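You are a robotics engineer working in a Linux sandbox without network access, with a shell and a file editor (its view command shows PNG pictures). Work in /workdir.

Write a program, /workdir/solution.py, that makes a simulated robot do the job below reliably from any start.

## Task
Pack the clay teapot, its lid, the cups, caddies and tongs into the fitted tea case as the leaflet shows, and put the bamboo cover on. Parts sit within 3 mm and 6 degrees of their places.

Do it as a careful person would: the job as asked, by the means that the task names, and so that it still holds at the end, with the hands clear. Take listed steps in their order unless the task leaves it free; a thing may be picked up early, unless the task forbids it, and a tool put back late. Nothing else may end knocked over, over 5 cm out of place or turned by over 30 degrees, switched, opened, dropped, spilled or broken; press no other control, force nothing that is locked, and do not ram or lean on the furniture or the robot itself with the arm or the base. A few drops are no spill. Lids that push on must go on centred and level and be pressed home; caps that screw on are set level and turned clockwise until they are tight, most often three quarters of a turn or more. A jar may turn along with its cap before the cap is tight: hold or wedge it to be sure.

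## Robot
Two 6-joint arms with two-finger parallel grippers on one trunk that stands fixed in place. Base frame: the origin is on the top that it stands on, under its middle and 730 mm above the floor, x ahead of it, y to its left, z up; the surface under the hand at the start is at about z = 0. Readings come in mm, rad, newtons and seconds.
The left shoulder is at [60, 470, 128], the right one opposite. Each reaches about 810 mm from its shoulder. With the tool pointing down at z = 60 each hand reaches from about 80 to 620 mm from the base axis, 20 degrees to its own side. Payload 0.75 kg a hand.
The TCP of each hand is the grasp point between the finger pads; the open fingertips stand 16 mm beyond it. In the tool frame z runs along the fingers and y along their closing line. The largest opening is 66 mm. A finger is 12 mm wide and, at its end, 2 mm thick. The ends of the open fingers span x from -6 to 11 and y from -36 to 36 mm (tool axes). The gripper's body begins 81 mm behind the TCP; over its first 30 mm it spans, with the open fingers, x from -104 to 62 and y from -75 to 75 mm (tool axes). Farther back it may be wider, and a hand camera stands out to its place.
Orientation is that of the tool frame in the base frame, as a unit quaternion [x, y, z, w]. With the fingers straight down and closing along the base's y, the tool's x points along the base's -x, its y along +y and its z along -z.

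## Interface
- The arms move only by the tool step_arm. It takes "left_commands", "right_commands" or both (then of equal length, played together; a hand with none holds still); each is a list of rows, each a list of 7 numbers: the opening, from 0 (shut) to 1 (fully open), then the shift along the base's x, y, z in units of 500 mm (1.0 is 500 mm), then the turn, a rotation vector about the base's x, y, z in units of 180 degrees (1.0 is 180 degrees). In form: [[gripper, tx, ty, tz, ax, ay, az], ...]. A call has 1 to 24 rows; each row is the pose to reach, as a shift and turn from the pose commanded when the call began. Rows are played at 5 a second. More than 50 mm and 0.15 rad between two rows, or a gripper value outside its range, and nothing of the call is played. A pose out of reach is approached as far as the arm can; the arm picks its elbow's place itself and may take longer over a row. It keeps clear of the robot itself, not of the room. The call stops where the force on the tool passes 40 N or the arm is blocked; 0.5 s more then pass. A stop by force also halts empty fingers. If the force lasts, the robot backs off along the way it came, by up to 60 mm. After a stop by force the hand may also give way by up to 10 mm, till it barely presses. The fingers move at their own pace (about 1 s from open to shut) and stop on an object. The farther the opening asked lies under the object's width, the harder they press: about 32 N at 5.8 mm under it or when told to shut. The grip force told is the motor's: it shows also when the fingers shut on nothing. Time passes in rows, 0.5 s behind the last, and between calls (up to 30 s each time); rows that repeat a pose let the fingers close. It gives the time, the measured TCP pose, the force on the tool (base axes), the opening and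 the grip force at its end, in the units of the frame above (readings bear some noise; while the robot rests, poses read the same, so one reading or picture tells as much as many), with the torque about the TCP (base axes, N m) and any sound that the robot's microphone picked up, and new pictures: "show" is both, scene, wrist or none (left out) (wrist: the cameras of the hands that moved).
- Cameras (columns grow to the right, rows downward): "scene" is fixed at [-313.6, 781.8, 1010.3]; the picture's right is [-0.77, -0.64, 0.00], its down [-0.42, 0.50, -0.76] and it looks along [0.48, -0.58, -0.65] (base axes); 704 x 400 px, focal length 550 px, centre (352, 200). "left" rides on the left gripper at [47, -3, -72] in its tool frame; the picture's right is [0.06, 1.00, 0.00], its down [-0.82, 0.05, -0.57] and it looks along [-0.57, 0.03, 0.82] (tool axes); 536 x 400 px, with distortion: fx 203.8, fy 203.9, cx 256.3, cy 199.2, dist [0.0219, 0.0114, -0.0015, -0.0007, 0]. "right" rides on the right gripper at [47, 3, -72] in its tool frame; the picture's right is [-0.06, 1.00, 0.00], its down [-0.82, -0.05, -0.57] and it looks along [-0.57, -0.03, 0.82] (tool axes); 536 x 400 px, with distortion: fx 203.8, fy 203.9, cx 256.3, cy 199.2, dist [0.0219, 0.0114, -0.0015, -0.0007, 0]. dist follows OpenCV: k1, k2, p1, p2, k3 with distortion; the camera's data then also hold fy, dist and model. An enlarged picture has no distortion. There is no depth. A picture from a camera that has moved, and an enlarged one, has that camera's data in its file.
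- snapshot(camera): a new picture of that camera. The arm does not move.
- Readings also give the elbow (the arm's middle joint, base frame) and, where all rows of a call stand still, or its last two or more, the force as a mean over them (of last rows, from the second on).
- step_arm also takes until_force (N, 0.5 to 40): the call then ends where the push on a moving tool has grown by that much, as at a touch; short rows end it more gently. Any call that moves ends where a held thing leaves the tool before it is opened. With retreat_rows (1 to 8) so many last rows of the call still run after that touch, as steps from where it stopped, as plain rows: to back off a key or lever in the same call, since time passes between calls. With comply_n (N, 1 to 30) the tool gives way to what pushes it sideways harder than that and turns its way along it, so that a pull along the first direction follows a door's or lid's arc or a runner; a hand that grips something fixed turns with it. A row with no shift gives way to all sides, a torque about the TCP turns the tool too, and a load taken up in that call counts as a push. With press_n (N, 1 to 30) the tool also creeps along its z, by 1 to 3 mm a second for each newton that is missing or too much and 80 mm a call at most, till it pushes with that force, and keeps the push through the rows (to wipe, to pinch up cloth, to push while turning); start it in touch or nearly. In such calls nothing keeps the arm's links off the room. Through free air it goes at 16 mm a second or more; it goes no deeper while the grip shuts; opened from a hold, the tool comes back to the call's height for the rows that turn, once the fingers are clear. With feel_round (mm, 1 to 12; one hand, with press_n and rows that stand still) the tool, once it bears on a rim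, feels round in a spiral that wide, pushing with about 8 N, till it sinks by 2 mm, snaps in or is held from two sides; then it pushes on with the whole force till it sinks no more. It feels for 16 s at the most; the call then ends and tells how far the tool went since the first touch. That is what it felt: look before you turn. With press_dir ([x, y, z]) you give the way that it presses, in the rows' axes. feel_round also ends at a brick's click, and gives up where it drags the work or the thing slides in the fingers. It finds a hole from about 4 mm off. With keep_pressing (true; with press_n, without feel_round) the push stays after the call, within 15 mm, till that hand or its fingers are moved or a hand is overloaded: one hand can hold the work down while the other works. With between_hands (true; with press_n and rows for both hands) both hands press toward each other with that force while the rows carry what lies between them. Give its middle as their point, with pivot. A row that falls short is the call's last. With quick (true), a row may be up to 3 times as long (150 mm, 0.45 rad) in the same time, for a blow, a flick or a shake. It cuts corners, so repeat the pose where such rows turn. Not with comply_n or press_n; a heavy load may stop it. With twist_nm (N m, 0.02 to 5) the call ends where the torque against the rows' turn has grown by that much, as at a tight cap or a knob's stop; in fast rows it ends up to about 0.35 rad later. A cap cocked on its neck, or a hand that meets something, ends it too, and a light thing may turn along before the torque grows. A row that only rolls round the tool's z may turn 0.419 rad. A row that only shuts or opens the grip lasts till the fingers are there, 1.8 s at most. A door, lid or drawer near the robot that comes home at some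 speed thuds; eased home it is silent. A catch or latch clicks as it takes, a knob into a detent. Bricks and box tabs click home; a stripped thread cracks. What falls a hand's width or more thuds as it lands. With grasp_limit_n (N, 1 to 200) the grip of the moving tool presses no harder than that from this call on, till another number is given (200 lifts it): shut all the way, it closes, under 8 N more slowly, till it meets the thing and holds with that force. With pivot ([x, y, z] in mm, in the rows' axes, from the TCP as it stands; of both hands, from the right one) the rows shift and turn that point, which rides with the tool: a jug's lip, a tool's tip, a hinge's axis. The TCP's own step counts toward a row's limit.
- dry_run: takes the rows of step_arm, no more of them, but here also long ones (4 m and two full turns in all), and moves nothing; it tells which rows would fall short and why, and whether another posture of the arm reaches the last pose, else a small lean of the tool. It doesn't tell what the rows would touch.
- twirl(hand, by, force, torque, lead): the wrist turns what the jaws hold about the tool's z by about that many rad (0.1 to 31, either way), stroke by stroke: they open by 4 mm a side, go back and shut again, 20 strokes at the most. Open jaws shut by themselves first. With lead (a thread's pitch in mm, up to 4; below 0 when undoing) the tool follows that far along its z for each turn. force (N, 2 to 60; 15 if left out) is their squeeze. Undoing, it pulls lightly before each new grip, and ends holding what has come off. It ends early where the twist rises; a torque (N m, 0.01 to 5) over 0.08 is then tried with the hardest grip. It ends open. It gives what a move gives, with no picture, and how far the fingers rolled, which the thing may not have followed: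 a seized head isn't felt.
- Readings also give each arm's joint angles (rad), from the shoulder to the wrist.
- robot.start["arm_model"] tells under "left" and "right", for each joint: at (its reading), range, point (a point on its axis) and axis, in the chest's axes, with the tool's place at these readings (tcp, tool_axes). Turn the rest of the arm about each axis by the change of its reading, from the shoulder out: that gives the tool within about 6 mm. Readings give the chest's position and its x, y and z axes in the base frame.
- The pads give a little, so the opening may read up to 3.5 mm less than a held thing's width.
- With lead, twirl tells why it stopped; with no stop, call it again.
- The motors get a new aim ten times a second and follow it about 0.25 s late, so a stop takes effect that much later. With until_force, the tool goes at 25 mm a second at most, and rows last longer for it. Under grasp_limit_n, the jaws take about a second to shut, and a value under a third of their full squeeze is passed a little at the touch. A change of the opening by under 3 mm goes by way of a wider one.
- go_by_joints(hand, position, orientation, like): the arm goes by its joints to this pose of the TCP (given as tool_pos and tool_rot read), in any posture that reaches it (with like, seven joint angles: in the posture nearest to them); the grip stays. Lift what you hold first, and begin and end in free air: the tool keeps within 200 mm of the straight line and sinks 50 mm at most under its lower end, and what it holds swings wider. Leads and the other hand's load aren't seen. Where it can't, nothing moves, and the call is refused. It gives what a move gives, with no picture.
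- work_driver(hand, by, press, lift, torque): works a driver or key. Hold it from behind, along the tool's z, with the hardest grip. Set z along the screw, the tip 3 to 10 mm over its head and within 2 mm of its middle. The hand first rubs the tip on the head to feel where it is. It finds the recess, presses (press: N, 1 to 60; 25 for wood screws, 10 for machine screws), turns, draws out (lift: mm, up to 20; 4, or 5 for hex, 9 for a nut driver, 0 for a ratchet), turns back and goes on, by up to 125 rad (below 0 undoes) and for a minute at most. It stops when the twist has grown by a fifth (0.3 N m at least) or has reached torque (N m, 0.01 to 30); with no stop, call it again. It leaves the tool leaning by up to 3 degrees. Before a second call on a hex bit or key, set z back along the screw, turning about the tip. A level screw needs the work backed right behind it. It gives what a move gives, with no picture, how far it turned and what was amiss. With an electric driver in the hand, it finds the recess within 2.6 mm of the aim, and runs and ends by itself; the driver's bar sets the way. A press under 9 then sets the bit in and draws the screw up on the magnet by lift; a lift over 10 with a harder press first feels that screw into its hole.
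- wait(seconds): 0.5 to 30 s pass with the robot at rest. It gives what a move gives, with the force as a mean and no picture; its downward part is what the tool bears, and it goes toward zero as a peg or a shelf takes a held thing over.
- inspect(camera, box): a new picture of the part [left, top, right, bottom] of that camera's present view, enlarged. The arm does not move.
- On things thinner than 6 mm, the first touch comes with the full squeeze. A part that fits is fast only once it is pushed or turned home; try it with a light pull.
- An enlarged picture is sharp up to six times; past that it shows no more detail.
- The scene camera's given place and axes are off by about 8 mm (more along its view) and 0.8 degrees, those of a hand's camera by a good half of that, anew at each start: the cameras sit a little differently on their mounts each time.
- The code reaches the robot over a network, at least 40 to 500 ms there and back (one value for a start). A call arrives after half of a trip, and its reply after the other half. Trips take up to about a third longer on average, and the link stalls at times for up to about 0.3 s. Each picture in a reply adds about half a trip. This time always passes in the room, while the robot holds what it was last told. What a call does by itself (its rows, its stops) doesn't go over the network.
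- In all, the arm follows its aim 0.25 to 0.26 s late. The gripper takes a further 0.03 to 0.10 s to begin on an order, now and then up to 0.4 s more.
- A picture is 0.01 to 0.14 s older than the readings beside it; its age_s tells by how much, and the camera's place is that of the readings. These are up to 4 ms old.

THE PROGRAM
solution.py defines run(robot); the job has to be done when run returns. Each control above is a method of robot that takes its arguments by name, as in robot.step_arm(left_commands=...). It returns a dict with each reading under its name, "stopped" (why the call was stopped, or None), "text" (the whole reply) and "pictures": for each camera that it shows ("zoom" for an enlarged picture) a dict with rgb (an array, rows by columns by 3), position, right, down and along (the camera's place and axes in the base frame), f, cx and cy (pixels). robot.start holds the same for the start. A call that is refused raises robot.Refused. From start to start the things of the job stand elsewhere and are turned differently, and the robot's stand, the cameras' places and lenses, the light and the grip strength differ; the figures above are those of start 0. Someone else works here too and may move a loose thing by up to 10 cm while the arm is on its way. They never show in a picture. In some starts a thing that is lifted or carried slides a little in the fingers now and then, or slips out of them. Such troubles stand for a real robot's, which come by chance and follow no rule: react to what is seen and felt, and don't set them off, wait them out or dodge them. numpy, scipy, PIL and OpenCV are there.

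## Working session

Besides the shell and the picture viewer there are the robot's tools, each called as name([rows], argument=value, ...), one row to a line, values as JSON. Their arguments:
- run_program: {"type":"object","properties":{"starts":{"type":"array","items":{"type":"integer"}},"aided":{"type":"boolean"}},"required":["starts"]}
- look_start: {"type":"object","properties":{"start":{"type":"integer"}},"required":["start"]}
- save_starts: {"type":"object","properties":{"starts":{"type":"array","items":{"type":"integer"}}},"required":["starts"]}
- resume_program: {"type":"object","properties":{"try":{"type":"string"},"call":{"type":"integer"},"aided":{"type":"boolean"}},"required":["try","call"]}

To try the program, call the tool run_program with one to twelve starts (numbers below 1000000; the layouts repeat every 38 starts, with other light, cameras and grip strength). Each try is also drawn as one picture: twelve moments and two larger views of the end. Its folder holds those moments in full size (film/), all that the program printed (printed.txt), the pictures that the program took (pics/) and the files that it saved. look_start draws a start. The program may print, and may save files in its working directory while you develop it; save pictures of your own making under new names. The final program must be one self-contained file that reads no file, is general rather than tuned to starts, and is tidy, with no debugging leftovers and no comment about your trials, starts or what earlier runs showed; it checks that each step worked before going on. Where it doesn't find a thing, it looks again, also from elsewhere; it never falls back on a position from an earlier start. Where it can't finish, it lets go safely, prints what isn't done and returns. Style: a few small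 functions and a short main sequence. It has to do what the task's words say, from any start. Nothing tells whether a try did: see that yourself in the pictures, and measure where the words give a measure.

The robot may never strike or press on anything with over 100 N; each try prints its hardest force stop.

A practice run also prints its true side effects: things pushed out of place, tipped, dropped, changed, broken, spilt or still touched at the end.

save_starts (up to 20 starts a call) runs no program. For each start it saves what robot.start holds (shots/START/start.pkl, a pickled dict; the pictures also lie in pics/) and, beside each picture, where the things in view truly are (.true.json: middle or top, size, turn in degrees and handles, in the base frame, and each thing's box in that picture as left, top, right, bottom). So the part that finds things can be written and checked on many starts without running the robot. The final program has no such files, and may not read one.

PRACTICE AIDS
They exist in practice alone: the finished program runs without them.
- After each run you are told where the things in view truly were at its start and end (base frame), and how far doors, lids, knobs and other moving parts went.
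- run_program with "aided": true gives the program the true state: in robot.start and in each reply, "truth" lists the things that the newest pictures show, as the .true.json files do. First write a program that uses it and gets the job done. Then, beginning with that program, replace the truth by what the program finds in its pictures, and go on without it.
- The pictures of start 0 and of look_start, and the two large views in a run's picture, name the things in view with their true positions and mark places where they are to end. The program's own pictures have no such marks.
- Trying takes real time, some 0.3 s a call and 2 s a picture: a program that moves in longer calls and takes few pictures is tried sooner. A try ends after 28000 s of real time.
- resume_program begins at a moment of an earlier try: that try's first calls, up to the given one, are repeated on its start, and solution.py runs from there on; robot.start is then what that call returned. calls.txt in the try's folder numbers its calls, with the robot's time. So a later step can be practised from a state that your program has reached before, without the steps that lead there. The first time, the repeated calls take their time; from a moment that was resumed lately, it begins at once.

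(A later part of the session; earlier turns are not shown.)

View /workdir/dev/a.png

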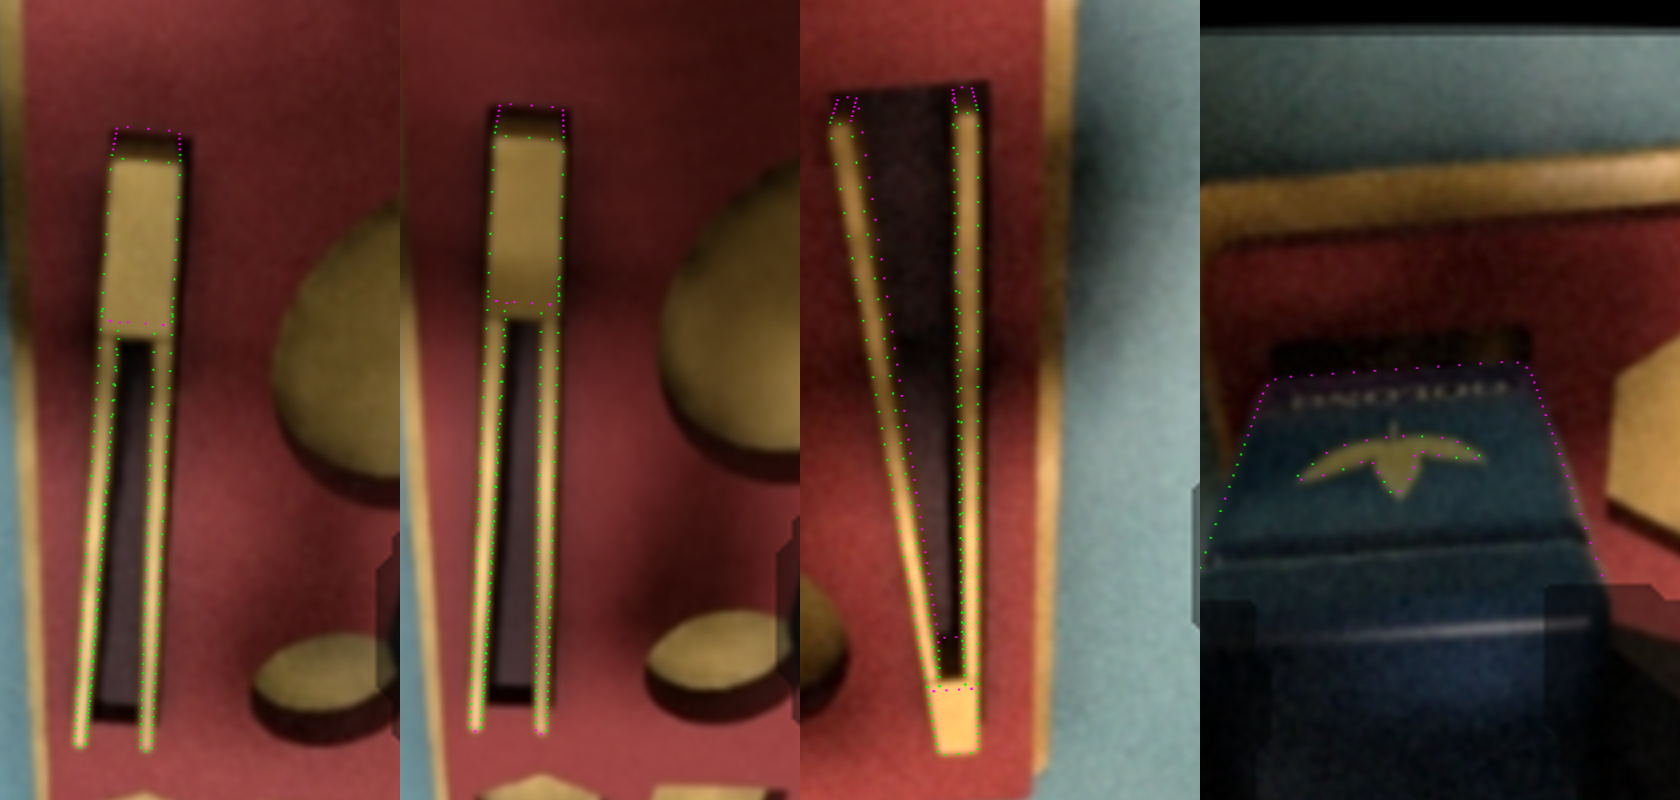

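```bash
cd /workdir; wc -l src/*.py; cat src/a_model.py
```

```text
  240 src/a_model.py
  178 src/b_vision.py
  230 src/c_arm.py
  241 src/d_job.py
  133 src/z_debug.py
 1022 total
"""Packs the tea set into its fitted case and puts the bamboo cover on.

The hand cameras find each thing by fitting its outline to the pictures. Views
of the case calibrate both arms. Every part is measured again in the fingers,
steered over its place by sight, lowered until it rests, and checked afterwards.
Lengths are in mm, angles in rad, and poses are 4 x 4 matrices.
"""
from contextlib import suppress
from dataclasses import dataclass
from functools import lru_cache
from itertools import compress, product

import cv2
import numpy as np
from numpy import pi
from numpy.linalg import inv, norm
from scipy.optimize import least_squares
from scipy.spatial import ConvexHull
from scipy.spatial.transform import Rotation

DEG = pi / 180
UP = np.array([0.0, 0.0, 1.0])


class Trouble(Exception):
    """A step did not work out."""


# ---------------------------------------------------------------- geometry

def pose(x=0, y=0, z=0, rx=0, ry=0, rz=0):
    matrix = np.eye(4)
    matrix[:3, :3] = cv2.Rodrigues(np.array([rx, ry, rz], float))[0]
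    matrix[:3, 3] = x, y, z
    return matrix


def coords(matrix):
    return np.r_[matrix[:3, 3], Rotation.from_matrix(matrix[:3, :3]).as_rotvec()]


def apply(matrix, points):
    return points @ matrix[:3, :3].T + matrix[:3, 3]


def unit(vectors):
    return vectors / np.maximum(norm(vectors, axis=-1, keepdims=True), 1e-9)


def apart(a, b):
    """Distance and angle between two poses."""
    step = coords(inv(a) @ b)
    return norm(step[:3]), norm(step[3:])


def level(matrix):
    """The nearest pose that stands upright on the table."""
    return pose(*matrix[:2, 3], rz=np.arctan2(matrix[1, 0], matrix[0, 0]))


def ring(radius, z, x=0, y=0, count=40, start=0, end=None):
    angles = np.linspace(start, 2 * pi if end is None else end, count, end is not None)
    return np.c_[x + radius * np.cos(angles), y + radius * np.sin(angles), np.full(count, z)]


def rounded(half_x, half_y, radius, z, x=0, y=0):
    corners = enumerate([(1, 1), (-1, 1), (-1, -1), (1, -1)])
    return np.vstack([ring(radius, z, x + i * (half_x - radius), y + j * (half_y - radius),
                           4, k * pi / 2, (k + 1) * pi / 2) for k, (i, j) in corners])


def box(xs, ys, zs):
    return np.array(list(product(xs, ys, zs)), float)


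def lathe(*profile, count=40):
    return np.vstack([ring(radius, z, count=count) for radius, z in profile])


def block(half_x, half_y, radius, bottom, top, bevel=0):
    levels = [(0, bottom), (0, top - bevel), (bevel, top)]
    return np.vstack([rounded(half_x - cut, half_y - cut, radius - cut, z) for cut, z in levels])


def tube(radius, *path):
    """Convex pieces of a tube along (x, z) points."""
    centres = np.array([(x, 0, z) for x, z in path], float)
    circle = ring(radius, 0, count=12)
    rings = [centre + circle[:, :1] * np.cross([0, 1, 0], along) + circle * [0, 1, 0]
             for centre, along in zip(centres, unit(np.gradient(centres, axis=0)))]
    return [np.r_[a, b] for a, b in zip(rings, rings[1:])]


class Shape:
    """Convex solids, the loops round hollows and prints in their faces, and points along all edges."""

    def __init__(self, solids, loops=(), step=3):
        self.planes, edges = [], []
        for corners in solids:
            hull = ConvexHull(corners)
            faces = hull.equations[:, :3]
            self.planes.append(np.unique(hull.equations.round(4), axis=0))
            edges += [(*corners[np.delete(hull.simplices[i], k)], faces[i], faces[j])
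                      for (i, k), j in np.ndenumerate(hull.neighbors)
                      if (faces[i, 2], i) > (faces[j, 2], j) and faces[i] @ faces[j] < 0.9999]
        for loop in loops:
            before = np.roll(loop, 1, 0)
            face = unit(np.cross(before, loop).sum(0))
            edges += [(a, b, face, unit(np.cross(face, b - a))) for a, b in zip(before, loop)]
        samples = []
        for a, b, *faces in edges:
            count = round(norm(b - a) / step + 0.25)
            samples += [(a + (b - a) * (i + 0.5) / count, unit(b - a), *faces) for i in range(count)]
        self.points, self.along, *self.faces = np.array(samples).transpose(1, 0, 2)
        self.size = np.ptp(self.points, axis=0)
        self.middle = self.points.min(0) + self.size / 2

    def gap(self, points):
        """How far points lie outside the shape, at least."""
        return np.min([(points @ p[:, :3].T + p[:, 3]).max(1) for p in self.planes], axis=0)

    def hides(self, points, eye, margin):
        hidden = np.zeros(len(points), bool)
        for planes in self.planes:
            near, far = (p @ planes[:, :3].T + planes[:, 3] - margin for p in (points, eye))
            cut = near / (near - far + 1e-9)
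            hidden |= (np.where(far < near, cut, 0).max(1, initial=0)
                       < np.where(far > near, cut, 1).min(1, initial=1))
        return hidden

    def outline(self, eye):
        """The edge points that show from the eye, and their directions away from the surface."""
        sight = unit(eye - self.points)
        first, second = self.faces
        one, two = ((sight * face).sum(1) for face in self.faces)
        shown = np.flatnonzero((one * two < 0) | ((one > 0) & ((first * second).sum(1) < 0.4)))
        shown = shown[~self.hides(self.points[shown], eye, -0.15)]
        outward = unit((np.sign(one) * (one * second.T - two * first.T)).T)
        return self.points[shown], self.along[shown], outward[shown]


# ---------------------------------------------------------------- the things

# A material's colours lie along a line in the plane of log(red / green), log(blue / green).
FOAM = (0.75, -0.08), (1.15, -0.25), 0.13
CLAY = (0.29, -0.15), (0.62, -0.38), 0.09
BAMBOO = (0.18, -0.4), (0.27, -0.8), 0.11
YELLOW = (0.13, -0.25), (0.29, -1.8), 0.12
BLUE = (-0.2, 0.2), (-0.55, 0.2), 0.14
CELADON = (-0.1, -0.14), (-0.25, -0.34), 0.06
PAPER = (0.02, -0.07), (0.07, -0.14), 0.08
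CLOTH = (-0.17, 0.0), (-0.27, -0.04), 0.09


@dataclass(eq=False)
class Kind:
    name: str
    shape: Shape
    colour: tuple = ()
    symmetry: int = 1


TONG = np.r_[box([-42.6], [2.9, 5.7], [0, 18]), box([65], [7.1, 9.9], [0, 18])]
TONGS = Kind("tongs", Shape([TONG, TONG * [1, -1, 1], np.r_[
    box([-65], [-4.85, 4.85], [0, 18]), box([-42.6], [-5.7, 5.7], [0, 18])]]), BAMBOO)
TEAPOT = Kind("teapot", Shape([
    lathe((27.5, 0), (28.9, 2), (28.9, 48.5), (25.4, 59), (24.4, 60)),
    *tube(4.15, (-28, 10), (-40, 10), (-45.7, 12.3), (-48, 18), (-48, 38.3), (-45.7, 44), (-40, 46.3), (-27, 46.3)),
    *tube(4.8, (27, 29.8), (40, 37.5), (48, 54.3))], [ring(20.85, 60)]), CLAY)
LID = Kind("lid", Shape([lathe((24, 7.7), (24.5, 8.3), (24.5, 8.9), (23.5, 9.9), (10, 13.5)),
                         lathe((6.2, 13.5), (7.05, 25.3), (6.3, 26), count=16), lathe((19.5, 0), (19.5, 7.7))]), CLAY, 24)
CUP = Kind("cup", Shape([lathe((15, 0), (27.25, 36.5), (27.15, 37.3), (26.45, 38))], [ring(24.7, 38)]), CELADON, 24)
LEAF = np.c_[[18.8] * 12, [0, -2.1, -2.3, -5.8, -9.8, -6.6, -2, 2, 7, 11.1, 6.5, 2.7],
             [40.5, 35, 28.7, 31.2, 32.4, 26, 24.3, 24.3, 26.3, 35, 33.5, 30.2]]
SQUARE = Kind("square caddy", Shape([block(18.85, 18.85, 2.9, 0, 62, 1.3)],
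                                    [apply(pose(rz=k * pi / 2), LEAF) for k in range(4)]), BLUE, 4)
HEXAGON = Kind("six-sided caddy", Shape([lathe((21.95, 0), (21.9, 61.9), count=6)]), YELLOW, 6)
COVER = Kind("cover", Shape([block(132, 62, 7.4, 0, 91.5), block(43, 7.3, 2, 91.5, 110.5, 1.2)]), BAMBOO, 2)
CASE = Kind("case", Shape([block(125.75, 55.75, 5.3, 10, 24)], [
    np.r_[ring(30.1, 24, -60, 17, 48, -169 * DEG, 169 * DEG), box([-116], [22.7, 11.3], [24])],
    ring(20.75, 24, 25, 17), rounded(20.1, 20.1, 2, 24, 94, 27), ring(23.25, 24, 94, -27, 6),
    np.r_[box([-91.1], [-30.9, -43.1], [24]), box([41.1], [-48.2, -25.8], [24])]]), FOAM)
LEAFLET = Kind("leaflet", Shape([np.r_[box([-210, 210], [-96, 96], [0]), box([-210, 210], [35], [265])]], step=8), PAPER)

FINGER = [np.r_[box(inner_x, [inner_y], [z]), box(outer_x, [outer_y], [z])]
          for z, inner_x, inner_y, outer_x, outer_y in [
              (16, (-1, 10.5), 0, (-1, 10.5), 2), (-15, (-8.7, 17.4), 2, (-5, 14), 20),
              (-35, (-15, 23), 4, (-10, 18), 33), (-70, (-24, 26), 6, (-24, 26), 42)]]


@lru_cache(None)
def fingers(opening):
    return Shape([(np.r_[a, b] + [0, opening / 2, 0]) * [1, side, 1]
                  for a, b in zip(FINGER, FINGER[1:]) for side in (1, -1)], step=8)


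@dataclass(eq=False)
class Thing:
    kind: Kind
    pose: np.ndarray
    support: float = 0.0

    @property
    def middle(self):
        return apply(self.pose, self.kind.shape.middle)

    @property
    def points(self):
        return apply(self.pose, self.kind.shape.points[::4])


@dataclass
class Grip:
    """Where the pads take a kind, how wide it is there, at which turns, and how hard (N)."""
    point: tuple
    width: float
    turns: range
    force: float


GRIPS = {
    TONGS: Grip((-22, 0, 14.5), 15, range(0, 360, 180), 25),
    TEAPOT: Grip((0, 0, 42), 58, range(0, 360, 180), 25),
    LID: Grip((0, 0, 19.5), 13.5, range(0, 360, 15), 20),
    CUP: Grip((0, 0, 34), 54.5, range(0, 360, 15), 15),
    SQUARE: Grip((0, 0, 47), 37.7, range(0, 360, 90), 25),
    HEXAGON: Grip((0, 0, 47), 38, range(0, 360, 60), 25),
    COVER: Grip((0, 0, 99), 14.2, range(0, 360, 180), 200),
}

# In the leaflet's order: each part, its place in the case's frame, and how deep it sinks in there.
PACKING = [
    (TONGS, pose(-25, -37, 16), 8),
    (TEAPOT, pose(-60, 17, 10), 14),
    (LID, pose(-60, 17, 63), 8),
    *[(CUP, pose(25, 17, z), 14) for z in (10, 22, 34, 46)],
    (SQUARE, pose(94, 27, 10), 14),
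    (HEXAGON, pose(94, -27, 10), 14),
    (COVER, pose(0, 0, 10), 14),
]
```

```bash
cd /workdir; cat src/b_vision.py
```

```text
# ---------------------------------------------------------------- seeing

# How far a thing may lie from where it is expected, along and about its own axes.
UNCALIBRATED = 30, 30, 30, 6 * DEG, 6 * DEG, 12 * DEG
ON_TABLE = 15, 15, 1.5, DEG / 2, DEG / 2, 10 * DEG
NEARBY = 3, 3, 1.5, DEG / 2, DEG / 2, DEG
IN_HAND = 3, 3, 2, 3 * DEG, 3 * DEG, 5 * DEG


def sample(image, pixels):
    pixels = pixels.astype(np.float32)
    return cv2.remap(image, pixels[..., 0], pixels[..., 1], cv2.INTER_LINEAR)


class View:
    """An undistorted picture of a hand camera, with the joint readings it was taken at."""

    def __init__(self, arm, picture):
        self.arm, self.joints = arm, arm.joints
        self.lens = np.array([[picture["f"], 0, picture["cx"] - 0.25],
                              [0, picture["fy"], picture["cy"] - 0.25], [0, 0, 1]])
        rgba = np.dstack([picture["rgb"], np.ones(picture["rgb"].shape[:2])]).astype(np.float32)
        rgba = cv2.undistort(rgba, self.lens, np.array(picture["dist"]))
        red, green, blue, valid = cv2.split(cv2.GaussianBlur(rgba, (0, 0), 0.6))
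        self.tones = np.dstack([(red + green + blue) / 3, 2 * (red - green), 2 * (blue - green)])
        self.chroma = np.log((np.dstack([red, blue]) + 4) / (green[..., None] + 4))
        rays = self.rays(np.mgrid[2:valid.shape[1]:4, 2:valid.shape[0]:4].T)
        hidden = fingers(round(arm.opening)).hides(
            apply(arm.mount, 200 * rays.reshape(-1, 3)), arm.mount[:3, 3], 1)
        hidden = cv2.resize(np.float32(hidden.reshape(rays.shape[:2])), valid.shape[::-1])
        self.clear = cv2.erode(np.float32(valid - hidden > 0.6), np.ones((5, 5)), borderValue=0)

    @property
    def camera(self):
        return self.arm.true_pose(self.joints) @ self.arm.mount

    def rays(self, pixels):
        return np.insert(pixels, 2, 1, axis=-1) @ inv(self.lens).T

    def project(self, points):
        """Pixels of points that are given in the camera's frame."""
        scaled = points[..., :2] / np.maximum(points[..., 2:], 0.01)
        return (scaled * self.lens.diagonal()[:2] + self.lens[:2, 2]).clip(-1e4, 1e4)

    def likeness(self, colour):
        """From 0 to 1, how well each pixel suits a material."""
        start, end, width = (np.float32(value) for value in colour)
        offset, line = self.chroma - self.arm.tint - start, end - start
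        miss = offset - (offset @ line / (line @ line)).clip(0, 1)[..., None] * line
        return np.float32(1 / (1 + ((miss ** 2).sum(-1) / width ** 2) ** 2))

    def outline(self, shape, where):
        """Edge points of a shape, their pixels and the outward normals there."""
        local = inv(self.camera) @ where
        points, along, outward = shape.outline(inv(local)[:3, 3])
        pixels, ahead, beside = (self.project(apply(local, points + 0.1 * d)) for d in (0, along, outward))
        normals = unit(ahead - pixels)[:, ::-1] * [1, -1]
        return points, pixels, normals * np.sign(((beside - pixels) * normals).sum(1))[:, None]

    def shows(self, points, others=()):
        """Which points of the room are in the picture and not behind the fingers or other things."""
        camera = self.camera
        shown = sample(self.clear, self.project(apply(inv(camera), points))[None])[0] > 0.9
        for other in others:
            back = inv(other.pose)
            shown[shown] = ~other.kind.shape.hides(apply(back, points[shown]), (back @ camera)[:3, 3], 1)
        return shown


def find_edges(view, layers, pixels, normals, reach):
    """How far along each normal the likeliest edge lies, and how well it suits the thing."""
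    steps = np.arange(-reach - 2, reach + 2.01, 0.5)
    lines = pixels[:, None] + steps[:, None] * normals[:, None]
    sideways = normals[:, None, ::-1] * [1, -1]
    profile = sum(sample(layers, lines + k * sideways) for k in (-1.5, 0, 1.5)) / 3
    strength = norm(profile[:, 5:-1, :3] - profile[:, 1:-5, :3], axis=-1)
    inside, outside = profile[:, 1:-7, 3], profile[:, 7:-1, 3]
    before, here, after = strength[:, :-2], strength[:, 1:-1], strength[:, 2:]
    offsets = steps[4:-4] + ((after - before) / np.maximum(4 * (2 * here - before - after), 1e-6)).clip(-0.5, 0.5)
    merit = (here >= before) * (here > after) * (here > 4) * np.sqrt(here) * (0.2 + inside)
    if reach > 3:
        merit *= 1.3 - outside
    best = np.arange(len(pixels)), (merit * np.exp(-0.5 * (offsets / reach) ** 2)).argmax(1)
    return offsets[best], (merit[best] > 0) * np.minimum(0.3 + inside[best], 1) * np.minimum(here[best] / 10, 1)


def fit(view, kind, guess, slack, reach, others=()):
    """Fits a thing's edges to the picture, starting up to reach (mm) off.

    Slack tells how far it may plausibly lie from the guess, along and about its own axes.
    The result's support is the share of its outline that the picture bears out.
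    """
    layers = np.dstack([view.tones, view.likeness(kind.colour)])
    to_camera, where, stiffness = inv(view.camera), guess, 1 / np.square(slack)
    scale = view.lens[0, 0] / max(apply(to_camera @ guess, kind.shape.middle)[2], 80)
    for span in np.geomspace(max(reach * scale, 3), 1.5, 7):
        points, pixels, normals = view.outline(kind.shape, where)
        shown = view.shows(apply(where, points), others)
        if shown.sum() < 12:
            return Thing(kind, guess)
        points, pixels, normals = points[shown], pixels[shown], normals[shown]
        offsets, trust = find_edges(view, layers, pixels, normals, span)
        edges = pixels + offsets[:, None] * normals
        for _ in range(4):
            misses, *nudged = (((edges - view.project(apply(to_camera @ where, points + d))) * normals).sum(1)
                               for d in (0, *np.eye(3) / 100))
            slopes = 100 * (misses - nudged).T
            slopes = np.c_[slopes, np.cross(points, slopes)]
            weighted = slopes.T * trust / (max(span / 4, 0.4) ** 2 + misses ** 2) / 8
            where = where @ pose(*np.linalg.solve(weighted @ slopes + np.diag(stiffness),
                                                  weighted @ misses - stiffness * coords(inv(guess) @ where)))
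    hits = trust @ (abs(misses) < max(0.8, 0.6 * scale))
    return Thing(kind, where, hits / max(shown.sum(), min(len(shown) / 4, 60)))


def measure(view, thing, slack, others=()):
    """The best fit of a thing that is about where it is expected; the nearer of two alike."""
    fits = {reach: fit(view, thing.kind, thing.pose, slack, reach, others) for reach in (2, 5, 10)}
    return fits[max(fits, key=lambda reach: fits[reach].support - reach / 300)]


def slide(view, signs, shape, guess):
    """Slides an outline over the picture to where it best bounds the colour marked in signs."""
    _, pixels, normals = view.outline(shape, guess)
    camera, middle = view.camera, apply(guess, shape.middle)
    centre = apply(inv(camera), middle)
    step = np.clip(shape.size.max() * view.lens[0, 0] / centre[2] / 50, 1.5, 6)
    shifts = np.mgrid[-12:13, -12:13].reshape(2, -1).T * step
    some = slice(None, None, len(pixels) // 120 + 1)
    inner, outer = (sample(signs, (pixels + k * step * normals)[some] + shifts[:, None]) for k in (-0.8, 0.8))
    scores = ((inner - outer) * (inner * outer != 0)).mean(1)
    ray = camera[:3, :3] @ view.rays(view.project(centre) + shifts[scores.argmax()])
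    found = camera[:3, 3] + ray * (middle[2] - camera[2, 3]) / min(ray[2], -0.01)
    return scores.max(), pose(*found - middle) @ guess


def recognise(view, kind, spot, others=(), slack=ON_TABLE):
    """The best fit of a kind of thing about a spot on the table, however it is turned."""
    signs = (2 * view.likeness(kind.colour) - 1) * view.clear
    guesses = [pose(*spot, rz=yaw) for yaw in np.arange(0, 2 * pi / kind.symmetry - 0.01, 7.5 * DEG)]
    slid = sorted((slide(view, signs, kind.shape, guess) for guess in guesses), key=lambda pair: -pair[0])
    reach = 3 + kind.shape.size.max() / 25
    return max((fit(view, kind, where, slack, reach, others) for _, where in slid[:4]), key=lambda thing: thing.support)


TABLE = np.mgrid[-120:800:4, -600:600:4].transpose(1, 2, 0).astype(float)


def spots(views, kind, count, known=()):
    """The places on the table where the views best agree on a patch of the kind's colour."""
    plane = np.insert(TABLE, 2, kind.shape.middle[2], axis=-1)
    total, weights = 0, 1e-9
    for view in views:
        local = apply(inv(view.camera), plane)
        shown = view.shows(plane[::2, ::2].reshape(-1, 3), known).reshape(len(plane) // 2, -1)
        weight = np.kron(shown, np.ones((2, 2))) / (local ** 2).sum(-1)
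        total, weights = total + weight * sample(view.likeness(kind.colour), view.project(local)), weights + weight
    blur = kind.shape.size[:2].mean() / 14
    patches = (cv2.GaussianBlur(total / weights, (0, 0), blur)
               - 0.7 * cv2.GaussianBlur(total / weights, (0, 0), 2 * blur))
    peaks = (patches == cv2.dilate(patches, np.ones((11, 11)))) & (patches > 0.01)
    return TABLE[peaks][np.argsort(-patches[peaks])[:count]]


def search(views, kind, known):
    """The likeliest thing of a kind on the table, apart from the known things."""
    found = [Thing(kind, pose())]
    for spot in spots(views, kind, 6, known):
        points = Thing(kind, pose(*spot)).points
        worth = {view: view.shows(points, known).mean() ** 3 / norm(view.camera[:3, 3] - points[0]) ** 2 for view in views}
        best = sorted(views, key=worth.get)[-3:]
        for thing in (recognise(view, kind, spot, known) for view in best[-2:]):
            if clearance(thing.points, known) > -6:
                supports = [fit(view, kind, thing.pose, NEARBY, 5, known).support for view in best]
                found.append(Thing(kind, thing.pose, np.average(supports, weights=[worth[view] + 1e-12 for view in best])))
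    return max(found, key=lambda thing: thing.support)
```

```bash
cd /workdir; cat src/c_arm.py
```

```text
# ---------------------------------------------------------------- the arms

UPPER_ARM, FOREARM, HAND, REACH = (59.55, 0, 300), 300, 199.8, 590
LIMITS = np.array([[-3.05, -1.81, 0.04, -3.05, 0.2, -3.05], [3.05, 1.22, 3.1, 3.05, 2.19, 3.05]])
PADS, STANDOFF = pose(3.5, 0, 12.5), 65
GRIPPER = Kind("gripper", Shape([*(box([x, x + 83], [y, y + 50], [-111, -81]) for x in (-104, -21) for y in (-75, -25, 25)),
                                 box([25, 75], [-25, 25], [-81, -55]), box([-50, 50], [-50, 50], [-245, -111])], step=14))
STAND = Thing(Kind("stand", Shape([
    lathe((50, 0), (50, 36), count=16), np.r_[ring(38, 36, count=8), ring(32, 110, -25, count=8)],
    np.r_[ring(22, 110, -25, count=8), ring(22, 450, -140, count=8)],
    *(lathe((radius, 0), (radius, top), count=16) + [60, y, 0]
      for radius, top in ((110, 18), (62, 150)) for y in (470, -470))], step=30)), pose())


class Arm:
    """One arm. Its poses are true ones: the readings, corrected by the calibrated joint offsets."""

    def __init__(self, robot, side):
        self.robot, self.side, self.sign = robot, side, 1 if side == "left" else -1
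        self.shoulder = np.array([60, 470 * self.sign, 128])
        self.offsets, self.tint, self.grip = np.zeros(6), np.zeros(2, np.float32), 1.0
        # How far a joint's command has to lead it, falling and rising, against friction and weight.
        self.lead = np.array([[-2.5, -42, -15, -2, -5, -3], [2, -4, 0, 2, 3, 2]]) / 1000
        self.rising = np.ones(6, int)
        self.load, self.hold = None, None
        self.read(robot.start)
        picture = robot.start["pictures"][side]
        axes = Rotation.from_matrix(np.c_[picture["right"], picture["down"], picture["along"]])
        self.mount = self.given_mount = inv(self.tool) @ pose(*picture["position"], *axes.as_rotvec())
        self.command = self.tool
        self.home = pose(250, 470 * self.sign, 280, ry=pi)

    def forward(self, q):
        return (pose(*self.shoulder, rz=q[0]) @ pose(ry=q[1]) @ pose(*UPPER_ARM, ry=q[2])
                @ pose(z=FOREARM, rz=q[3]) @ pose(ry=q[4]) @ pose(z=HAND, rz=q[5]))

    def inverse(self, tool):
        wrist = tool[:3, 3] - HAND * tool[:3, 2] - self.shoulder
        span, upper, crank = norm(wrist), norm(UPPER_ARM), np.arctan2(UPPER_ARM[0], UPPER_ARM[2])
        bend = np.arccos(np.clip((span ** 2 - upper ** 2 - FOREARM ** 2) / (2 * upper * FOREARM), -1, 1))
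        lift = np.arccos(wrist[2] / span) - np.arctan2(FOREARM * np.sin(bend), upper + FOREARM * np.cos(bend))
        swing = np.arctan2(wrist[1], wrist[0])
        rest = pose(ry=-lift - bend) @ pose(rz=-swing) @ tool
        return np.array([swing, lift - crank, bend + crank, np.arctan2(rest[1, 2], rest[0, 2]),
                         np.arccos(rest[2, 2].clip(-1, 1)), np.arctan2(rest[2, 1], -rest[2, 0])])

    def true_pose(self, joints):
        return self.forward(joints + self.offsets)

    @property
    def tool(self):
        return self.true_pose(self.joints)

    def strain(self, tool):
        """A cost that grows as the arm straightens, and is infinite out of its range."""
        joints = self.inverse(tool)
        slack = (joints - self.offsets - LIMITS) * [[1], [-1]]
        return max(1.3 - joints[2], 0) ** 2 if joints[2] > 0.62 and slack.min() > 0.06 else np.inf

    def drawn_in(self, tool):
        """The pose, shifted level toward the shoulder if the arm would be nearly straight there."""
        wrist = tool[:3, 3] - HAND * tool[:3, 2] - self.shoulder
        excess = norm(wrist[:2]) - np.sqrt(max(REACH ** 2 - wrist[2] ** 2, 0))
        return pose(*-max(excess, 0) * unit(wrist[:2])) @ tool

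    def read(self, reply):
        turn = Rotation.from_quat(reply[self.side + "_tool_rot"]).as_rotvec()
        self.joints = self.inverse(pose(*reply[self.side + "_tool_pos"], *turn))
        self.opening = reply[self.side + "_grip_width"]
        self.posture = reply[self.side + "_joint angles"]
        if self.load:
            self.load.pose = self.tool @ self.hold

    def anchor(self):
        """Sets the commanded pose outright, as all rows count from it."""
        self.read(self.robot.go_by_joints(
            hand=self.side, position=self.command[:3, 3].tolist(), like=self.posture,
            orientation=Rotation.from_matrix(self.command[:3, :3]).as_quat().tolist()))

    def play(self, commands, **options):
        for first in range(0, len(commands), 24):
            batch = commands[first:first + 24]
            rows = [[self.grip, *(aim - self.command)[:3, 3] / 500, *coords(aim @ inv(self.command))[3:] / pi]
                    for aim in batch]
            reply = self.robot.step_arm(**{self.side + "_commands": rows}, **options)
            self.read(reply)
            self.command = self.forward(self.joints) if reply["stopped"] else batch[-1]
            if self.load and not -6 < self.opening - GRIPS[self.load.kind].width < 3:
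                self.load = None
                raise Trouble("the fingers do not hold it")
            if reply["stopped"]:
                raise Trouble(reply["stopped"])

    def follow(self, path, learn=True):
        """Moves through true poses, leading each joint by what it lags; in free air, learns that lag."""
        commands, last = [self.command], self.joints
        for tool in path:
            joints = self.inverse(tool) - self.offsets
            self.rising = np.where(abs(joints - last) > 0.0006, joints > last, self.rising)
            aim, last = joints + np.choose(self.rising, self.lead), joints
            step = coords(inv(commands[-1]) @ self.forward(aim))
            count = int(max(norm(step[:3]) / 48, norm(step[3:]) / 0.145)) + 1
            commands += [commands[-1] @ pose(*step * (k + 1) / count) for k in range(count)]
        self.play(commands[1:])
        if learn:
            self.lead[self.rising, range(6)] += 0.4 * (last - self.joints).clip(-0.01, 0.01)

    def glide(self, goal, pace=20, learn=True):
        """Moves in a straight line, by pace (mm) a row."""
        start = self.tool
        step = coords(inv(start) @ goal)
        count = int(norm(step[:3]) / pace) + 1
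        self.follow([start @ pose(*step * share) for share in np.linspace(0, 1, count + 1).clip(0.1 / count)], learn)

    def set_fingers(self, opening, **options):
        self.grip = min(opening / 66, 1)
        self.play([self.command] * 2, **options)

    def look(self):
        return View(self, self.robot.snapshot(camera=self.side)["pictures"][self.side])


def calibrate(arms, sightings):
    """Finds joint offsets and camera mounts from views, each with the case's pose in its camera's frame.

    Gives the case's pose in the room, and how badly each sighting fits.
    """
    first = sightings[0][0].camera @ sightings[0][1]
    spread = np.r_[([0.06] * 6 + [6] * 3 + [0.008] * 3) * 2, 100, 100, 1]

    def adopt(values):
        values = values * spread
        for arm, own in zip(arms, values[:24].reshape(2, 12)):
            arm.offsets, arm.mount = own[:6], arm.given_mount @ pose(*own[6:])
        return pose(*first[:2, 3] + values[24:26], rz=np.arctan2(first[1, 0], first[0, 0]) + values[26])

    def misses(case):
        return np.array([coords(inv(case) @ view.camera @ local) / norm(local[:3, 3]) * 230
                         for view, local in sightings]) / [0.4, 0.4, 0.6, 0.003, 0.003, 0.002]

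    best = least_squares(lambda values: np.r_[misses(adopt(values)).ravel(), values], np.zeros(27),
                         loss="soft_l1", f_scale=3)
    case = adopt(best.x)
    return case, norm(misses(case), axis=1)


# ---------------------------------------------------------------- planning

def clearance(points, things):
    least = 25
    for thing in things:
        shape, local = thing.kind.shape, apply(inv(thing.pose), points)
        near = local[(abs(local - shape.middle) < shape.size / 2 + max(least, 0)).all(1)]
        if len(near):
            least = min(least, shape.gap(near).min())
    return least


def hand_points(opening):
    return np.r_[GRIPPER.shape.points, fingers(round(min(opening, 66))).points]


def sweep(arm, start, end):
    """Poses along a straight way on which the hand turns about the vertical, as its wrist allows."""
    a, b = arm.inverse(start), arm.inverse(end)
    rough = (b - a) @ [1, 0, 0, 0, 0, -1]
    heading = np.arctan2(end[1, 1], end[0, 1]) - np.arctan2(start[1, 1], start[0, 1])
    turn = rough + (heading - rough + pi) % (2 * pi) - pi
    shift, lean = (end - start)[:3, 3], coords(inv(start) @ pose(rz=-turn) @ end)[3:]
    count = int(max(norm(shift) / 32, (abs(turn) + norm(lean)) / 0.13)) + 1
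    return [pose(*start[:3, 3] + share * shift, rz=share * turn) @ pose(*-start[:3, 3]) @ start
            @ pose(0, 0, 0, *share * lean) for share in np.linspace(0, 1, count + 1)[1:]]


def route(arm, goal, obstacles):
    """A free way to the goal: up, across (by a detour if need be) and down."""
    start, points = arm.tool, hand_points(66)
    if arm.load:
        points = np.r_[points, apply(inv(start), arm.load.points)]
    hang = max(-(points @ end[2, :3]).min() for end in (start, goal))
    margin = min(12, *(clearance(apply(end, points), obstacles) - 2 for end in (start, goal)))
    detours = [None, *product((300, 200), (200 * arm.sign, 50 * arm.sign))]
    for detour, floor in product(detours, (90 if arm.load else 130, 140, 220)):
        high = [pose(z=max(floor + hang - end[2, 3], 0)) @ end for end in (start, goal)]
        turning = [pose(*detour - end[:2, 3]) @ end for end in high] if detour else []
        stops = [start, high[0], *turning, high[1], goal]
        path = [arm.drawn_in(tool) for a, b in zip(stops, stops[1:]) if not np.allclose(a, b) for tool in sweep(arm, a, b)]
        jumps = np.diff([arm.inverse(tool) for tool in [start, *path]], axis=0)
        if abs(jumps).max() < 0.6 and all(arm.strain(tool) < np.inf and clearance(apply(tool, points), obstacles) > margin
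                                          for tool in path[1:]):
            return path
    raise Trouble("no free way")


def effort(arm, tool, kind, rise, obstacles):
    """How awkward it is to take or leave a thing with this tool pose: infinite where it can't be done."""
    ends = pose(z=rise) @ tool @ pose(rz=0.1), tool @ pose(z=-STANDOFF, rz=-0.1)
    strain = max(arm.strain(stop) for stop in (tool, *ends))
    if strain == np.inf:
        return strain
    hand = hand_points(GRIPS[kind].width + 24)
    points = np.vstack([apply(stop, hand) for stop in (tool, pose(z=rise) @ tool, tool @ pose(z=-STANDOFF))])
    room = min(clearance(points, obstacles), 4 * points[:, 2].min())
    return 4 * strain + 8 / room if room > 1.5 else np.inf


def plan(arms, thing, target, obstacles):
    """The easiest way to bring a thing to a target: its cost, the arm, the tool's pose in the
    thing's frame, and the turn of the thing about the target, as far as its symmetry allows."""
    kind, grip, options = thing.kind, GRIPS[thing.kind], [(np.inf, None, None, None)]
    near_thing, near_target = ([other for other in obstacles if norm((other.pose - place)[:2, 3]) > 8 and other.kind is not CASE]
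                               for place in (thing.pose, target))
    for arm, lean in product(arms, range(-40, 41, 10)):
        grasps = {turn: pose(rz=turn * DEG) @ pose(*grip.point, ry=pi + lean * DEG) @ inv(PADS) for turn in grip.turns}
        take = {turn: effort(arm, thing.pose @ grasp, kind, 40, near_thing if thing.pose[2, 3] > 8 else obstacles)
                for turn, grasp in grasps.items()}
        put = {turn: effort(arm, target @ grasp, kind, 100 if kind is COVER else 50, near_target) for turn, grasp in grasps.items()}
        options += [(take[a] + put[b] + ((lean + 8) / 30) ** 2 + 0.05 * apart(thing.pose, target @ pose(rz=(b - a) * DEG))[1],
                     arm, grasps[a], pose(rz=(b - a) * DEG))
                    for a, b in product(take, put) if (b - a) % (360 // kind.symmetry) == 0 and take[a] + put[b] < np.inf]
    return min(options, key=lambda option: option[0])


def viewpoint(arm, target, distance, lean=0, roll=0, swing=0):
    """A tool pose with the target clear in the camera's view; it leans toward the arm's shoulder."""
    x, y = np.subtract(target, arm.shoulder)[:2]
    return (pose(*target, rz=np.arctan2(y, x) + swing * DEG) @ pose(ry=pi - lean * DEG)
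            @ pose(rz=roll * DEG) @ pose(0.14 * distance - 37, 0, -distance))
```

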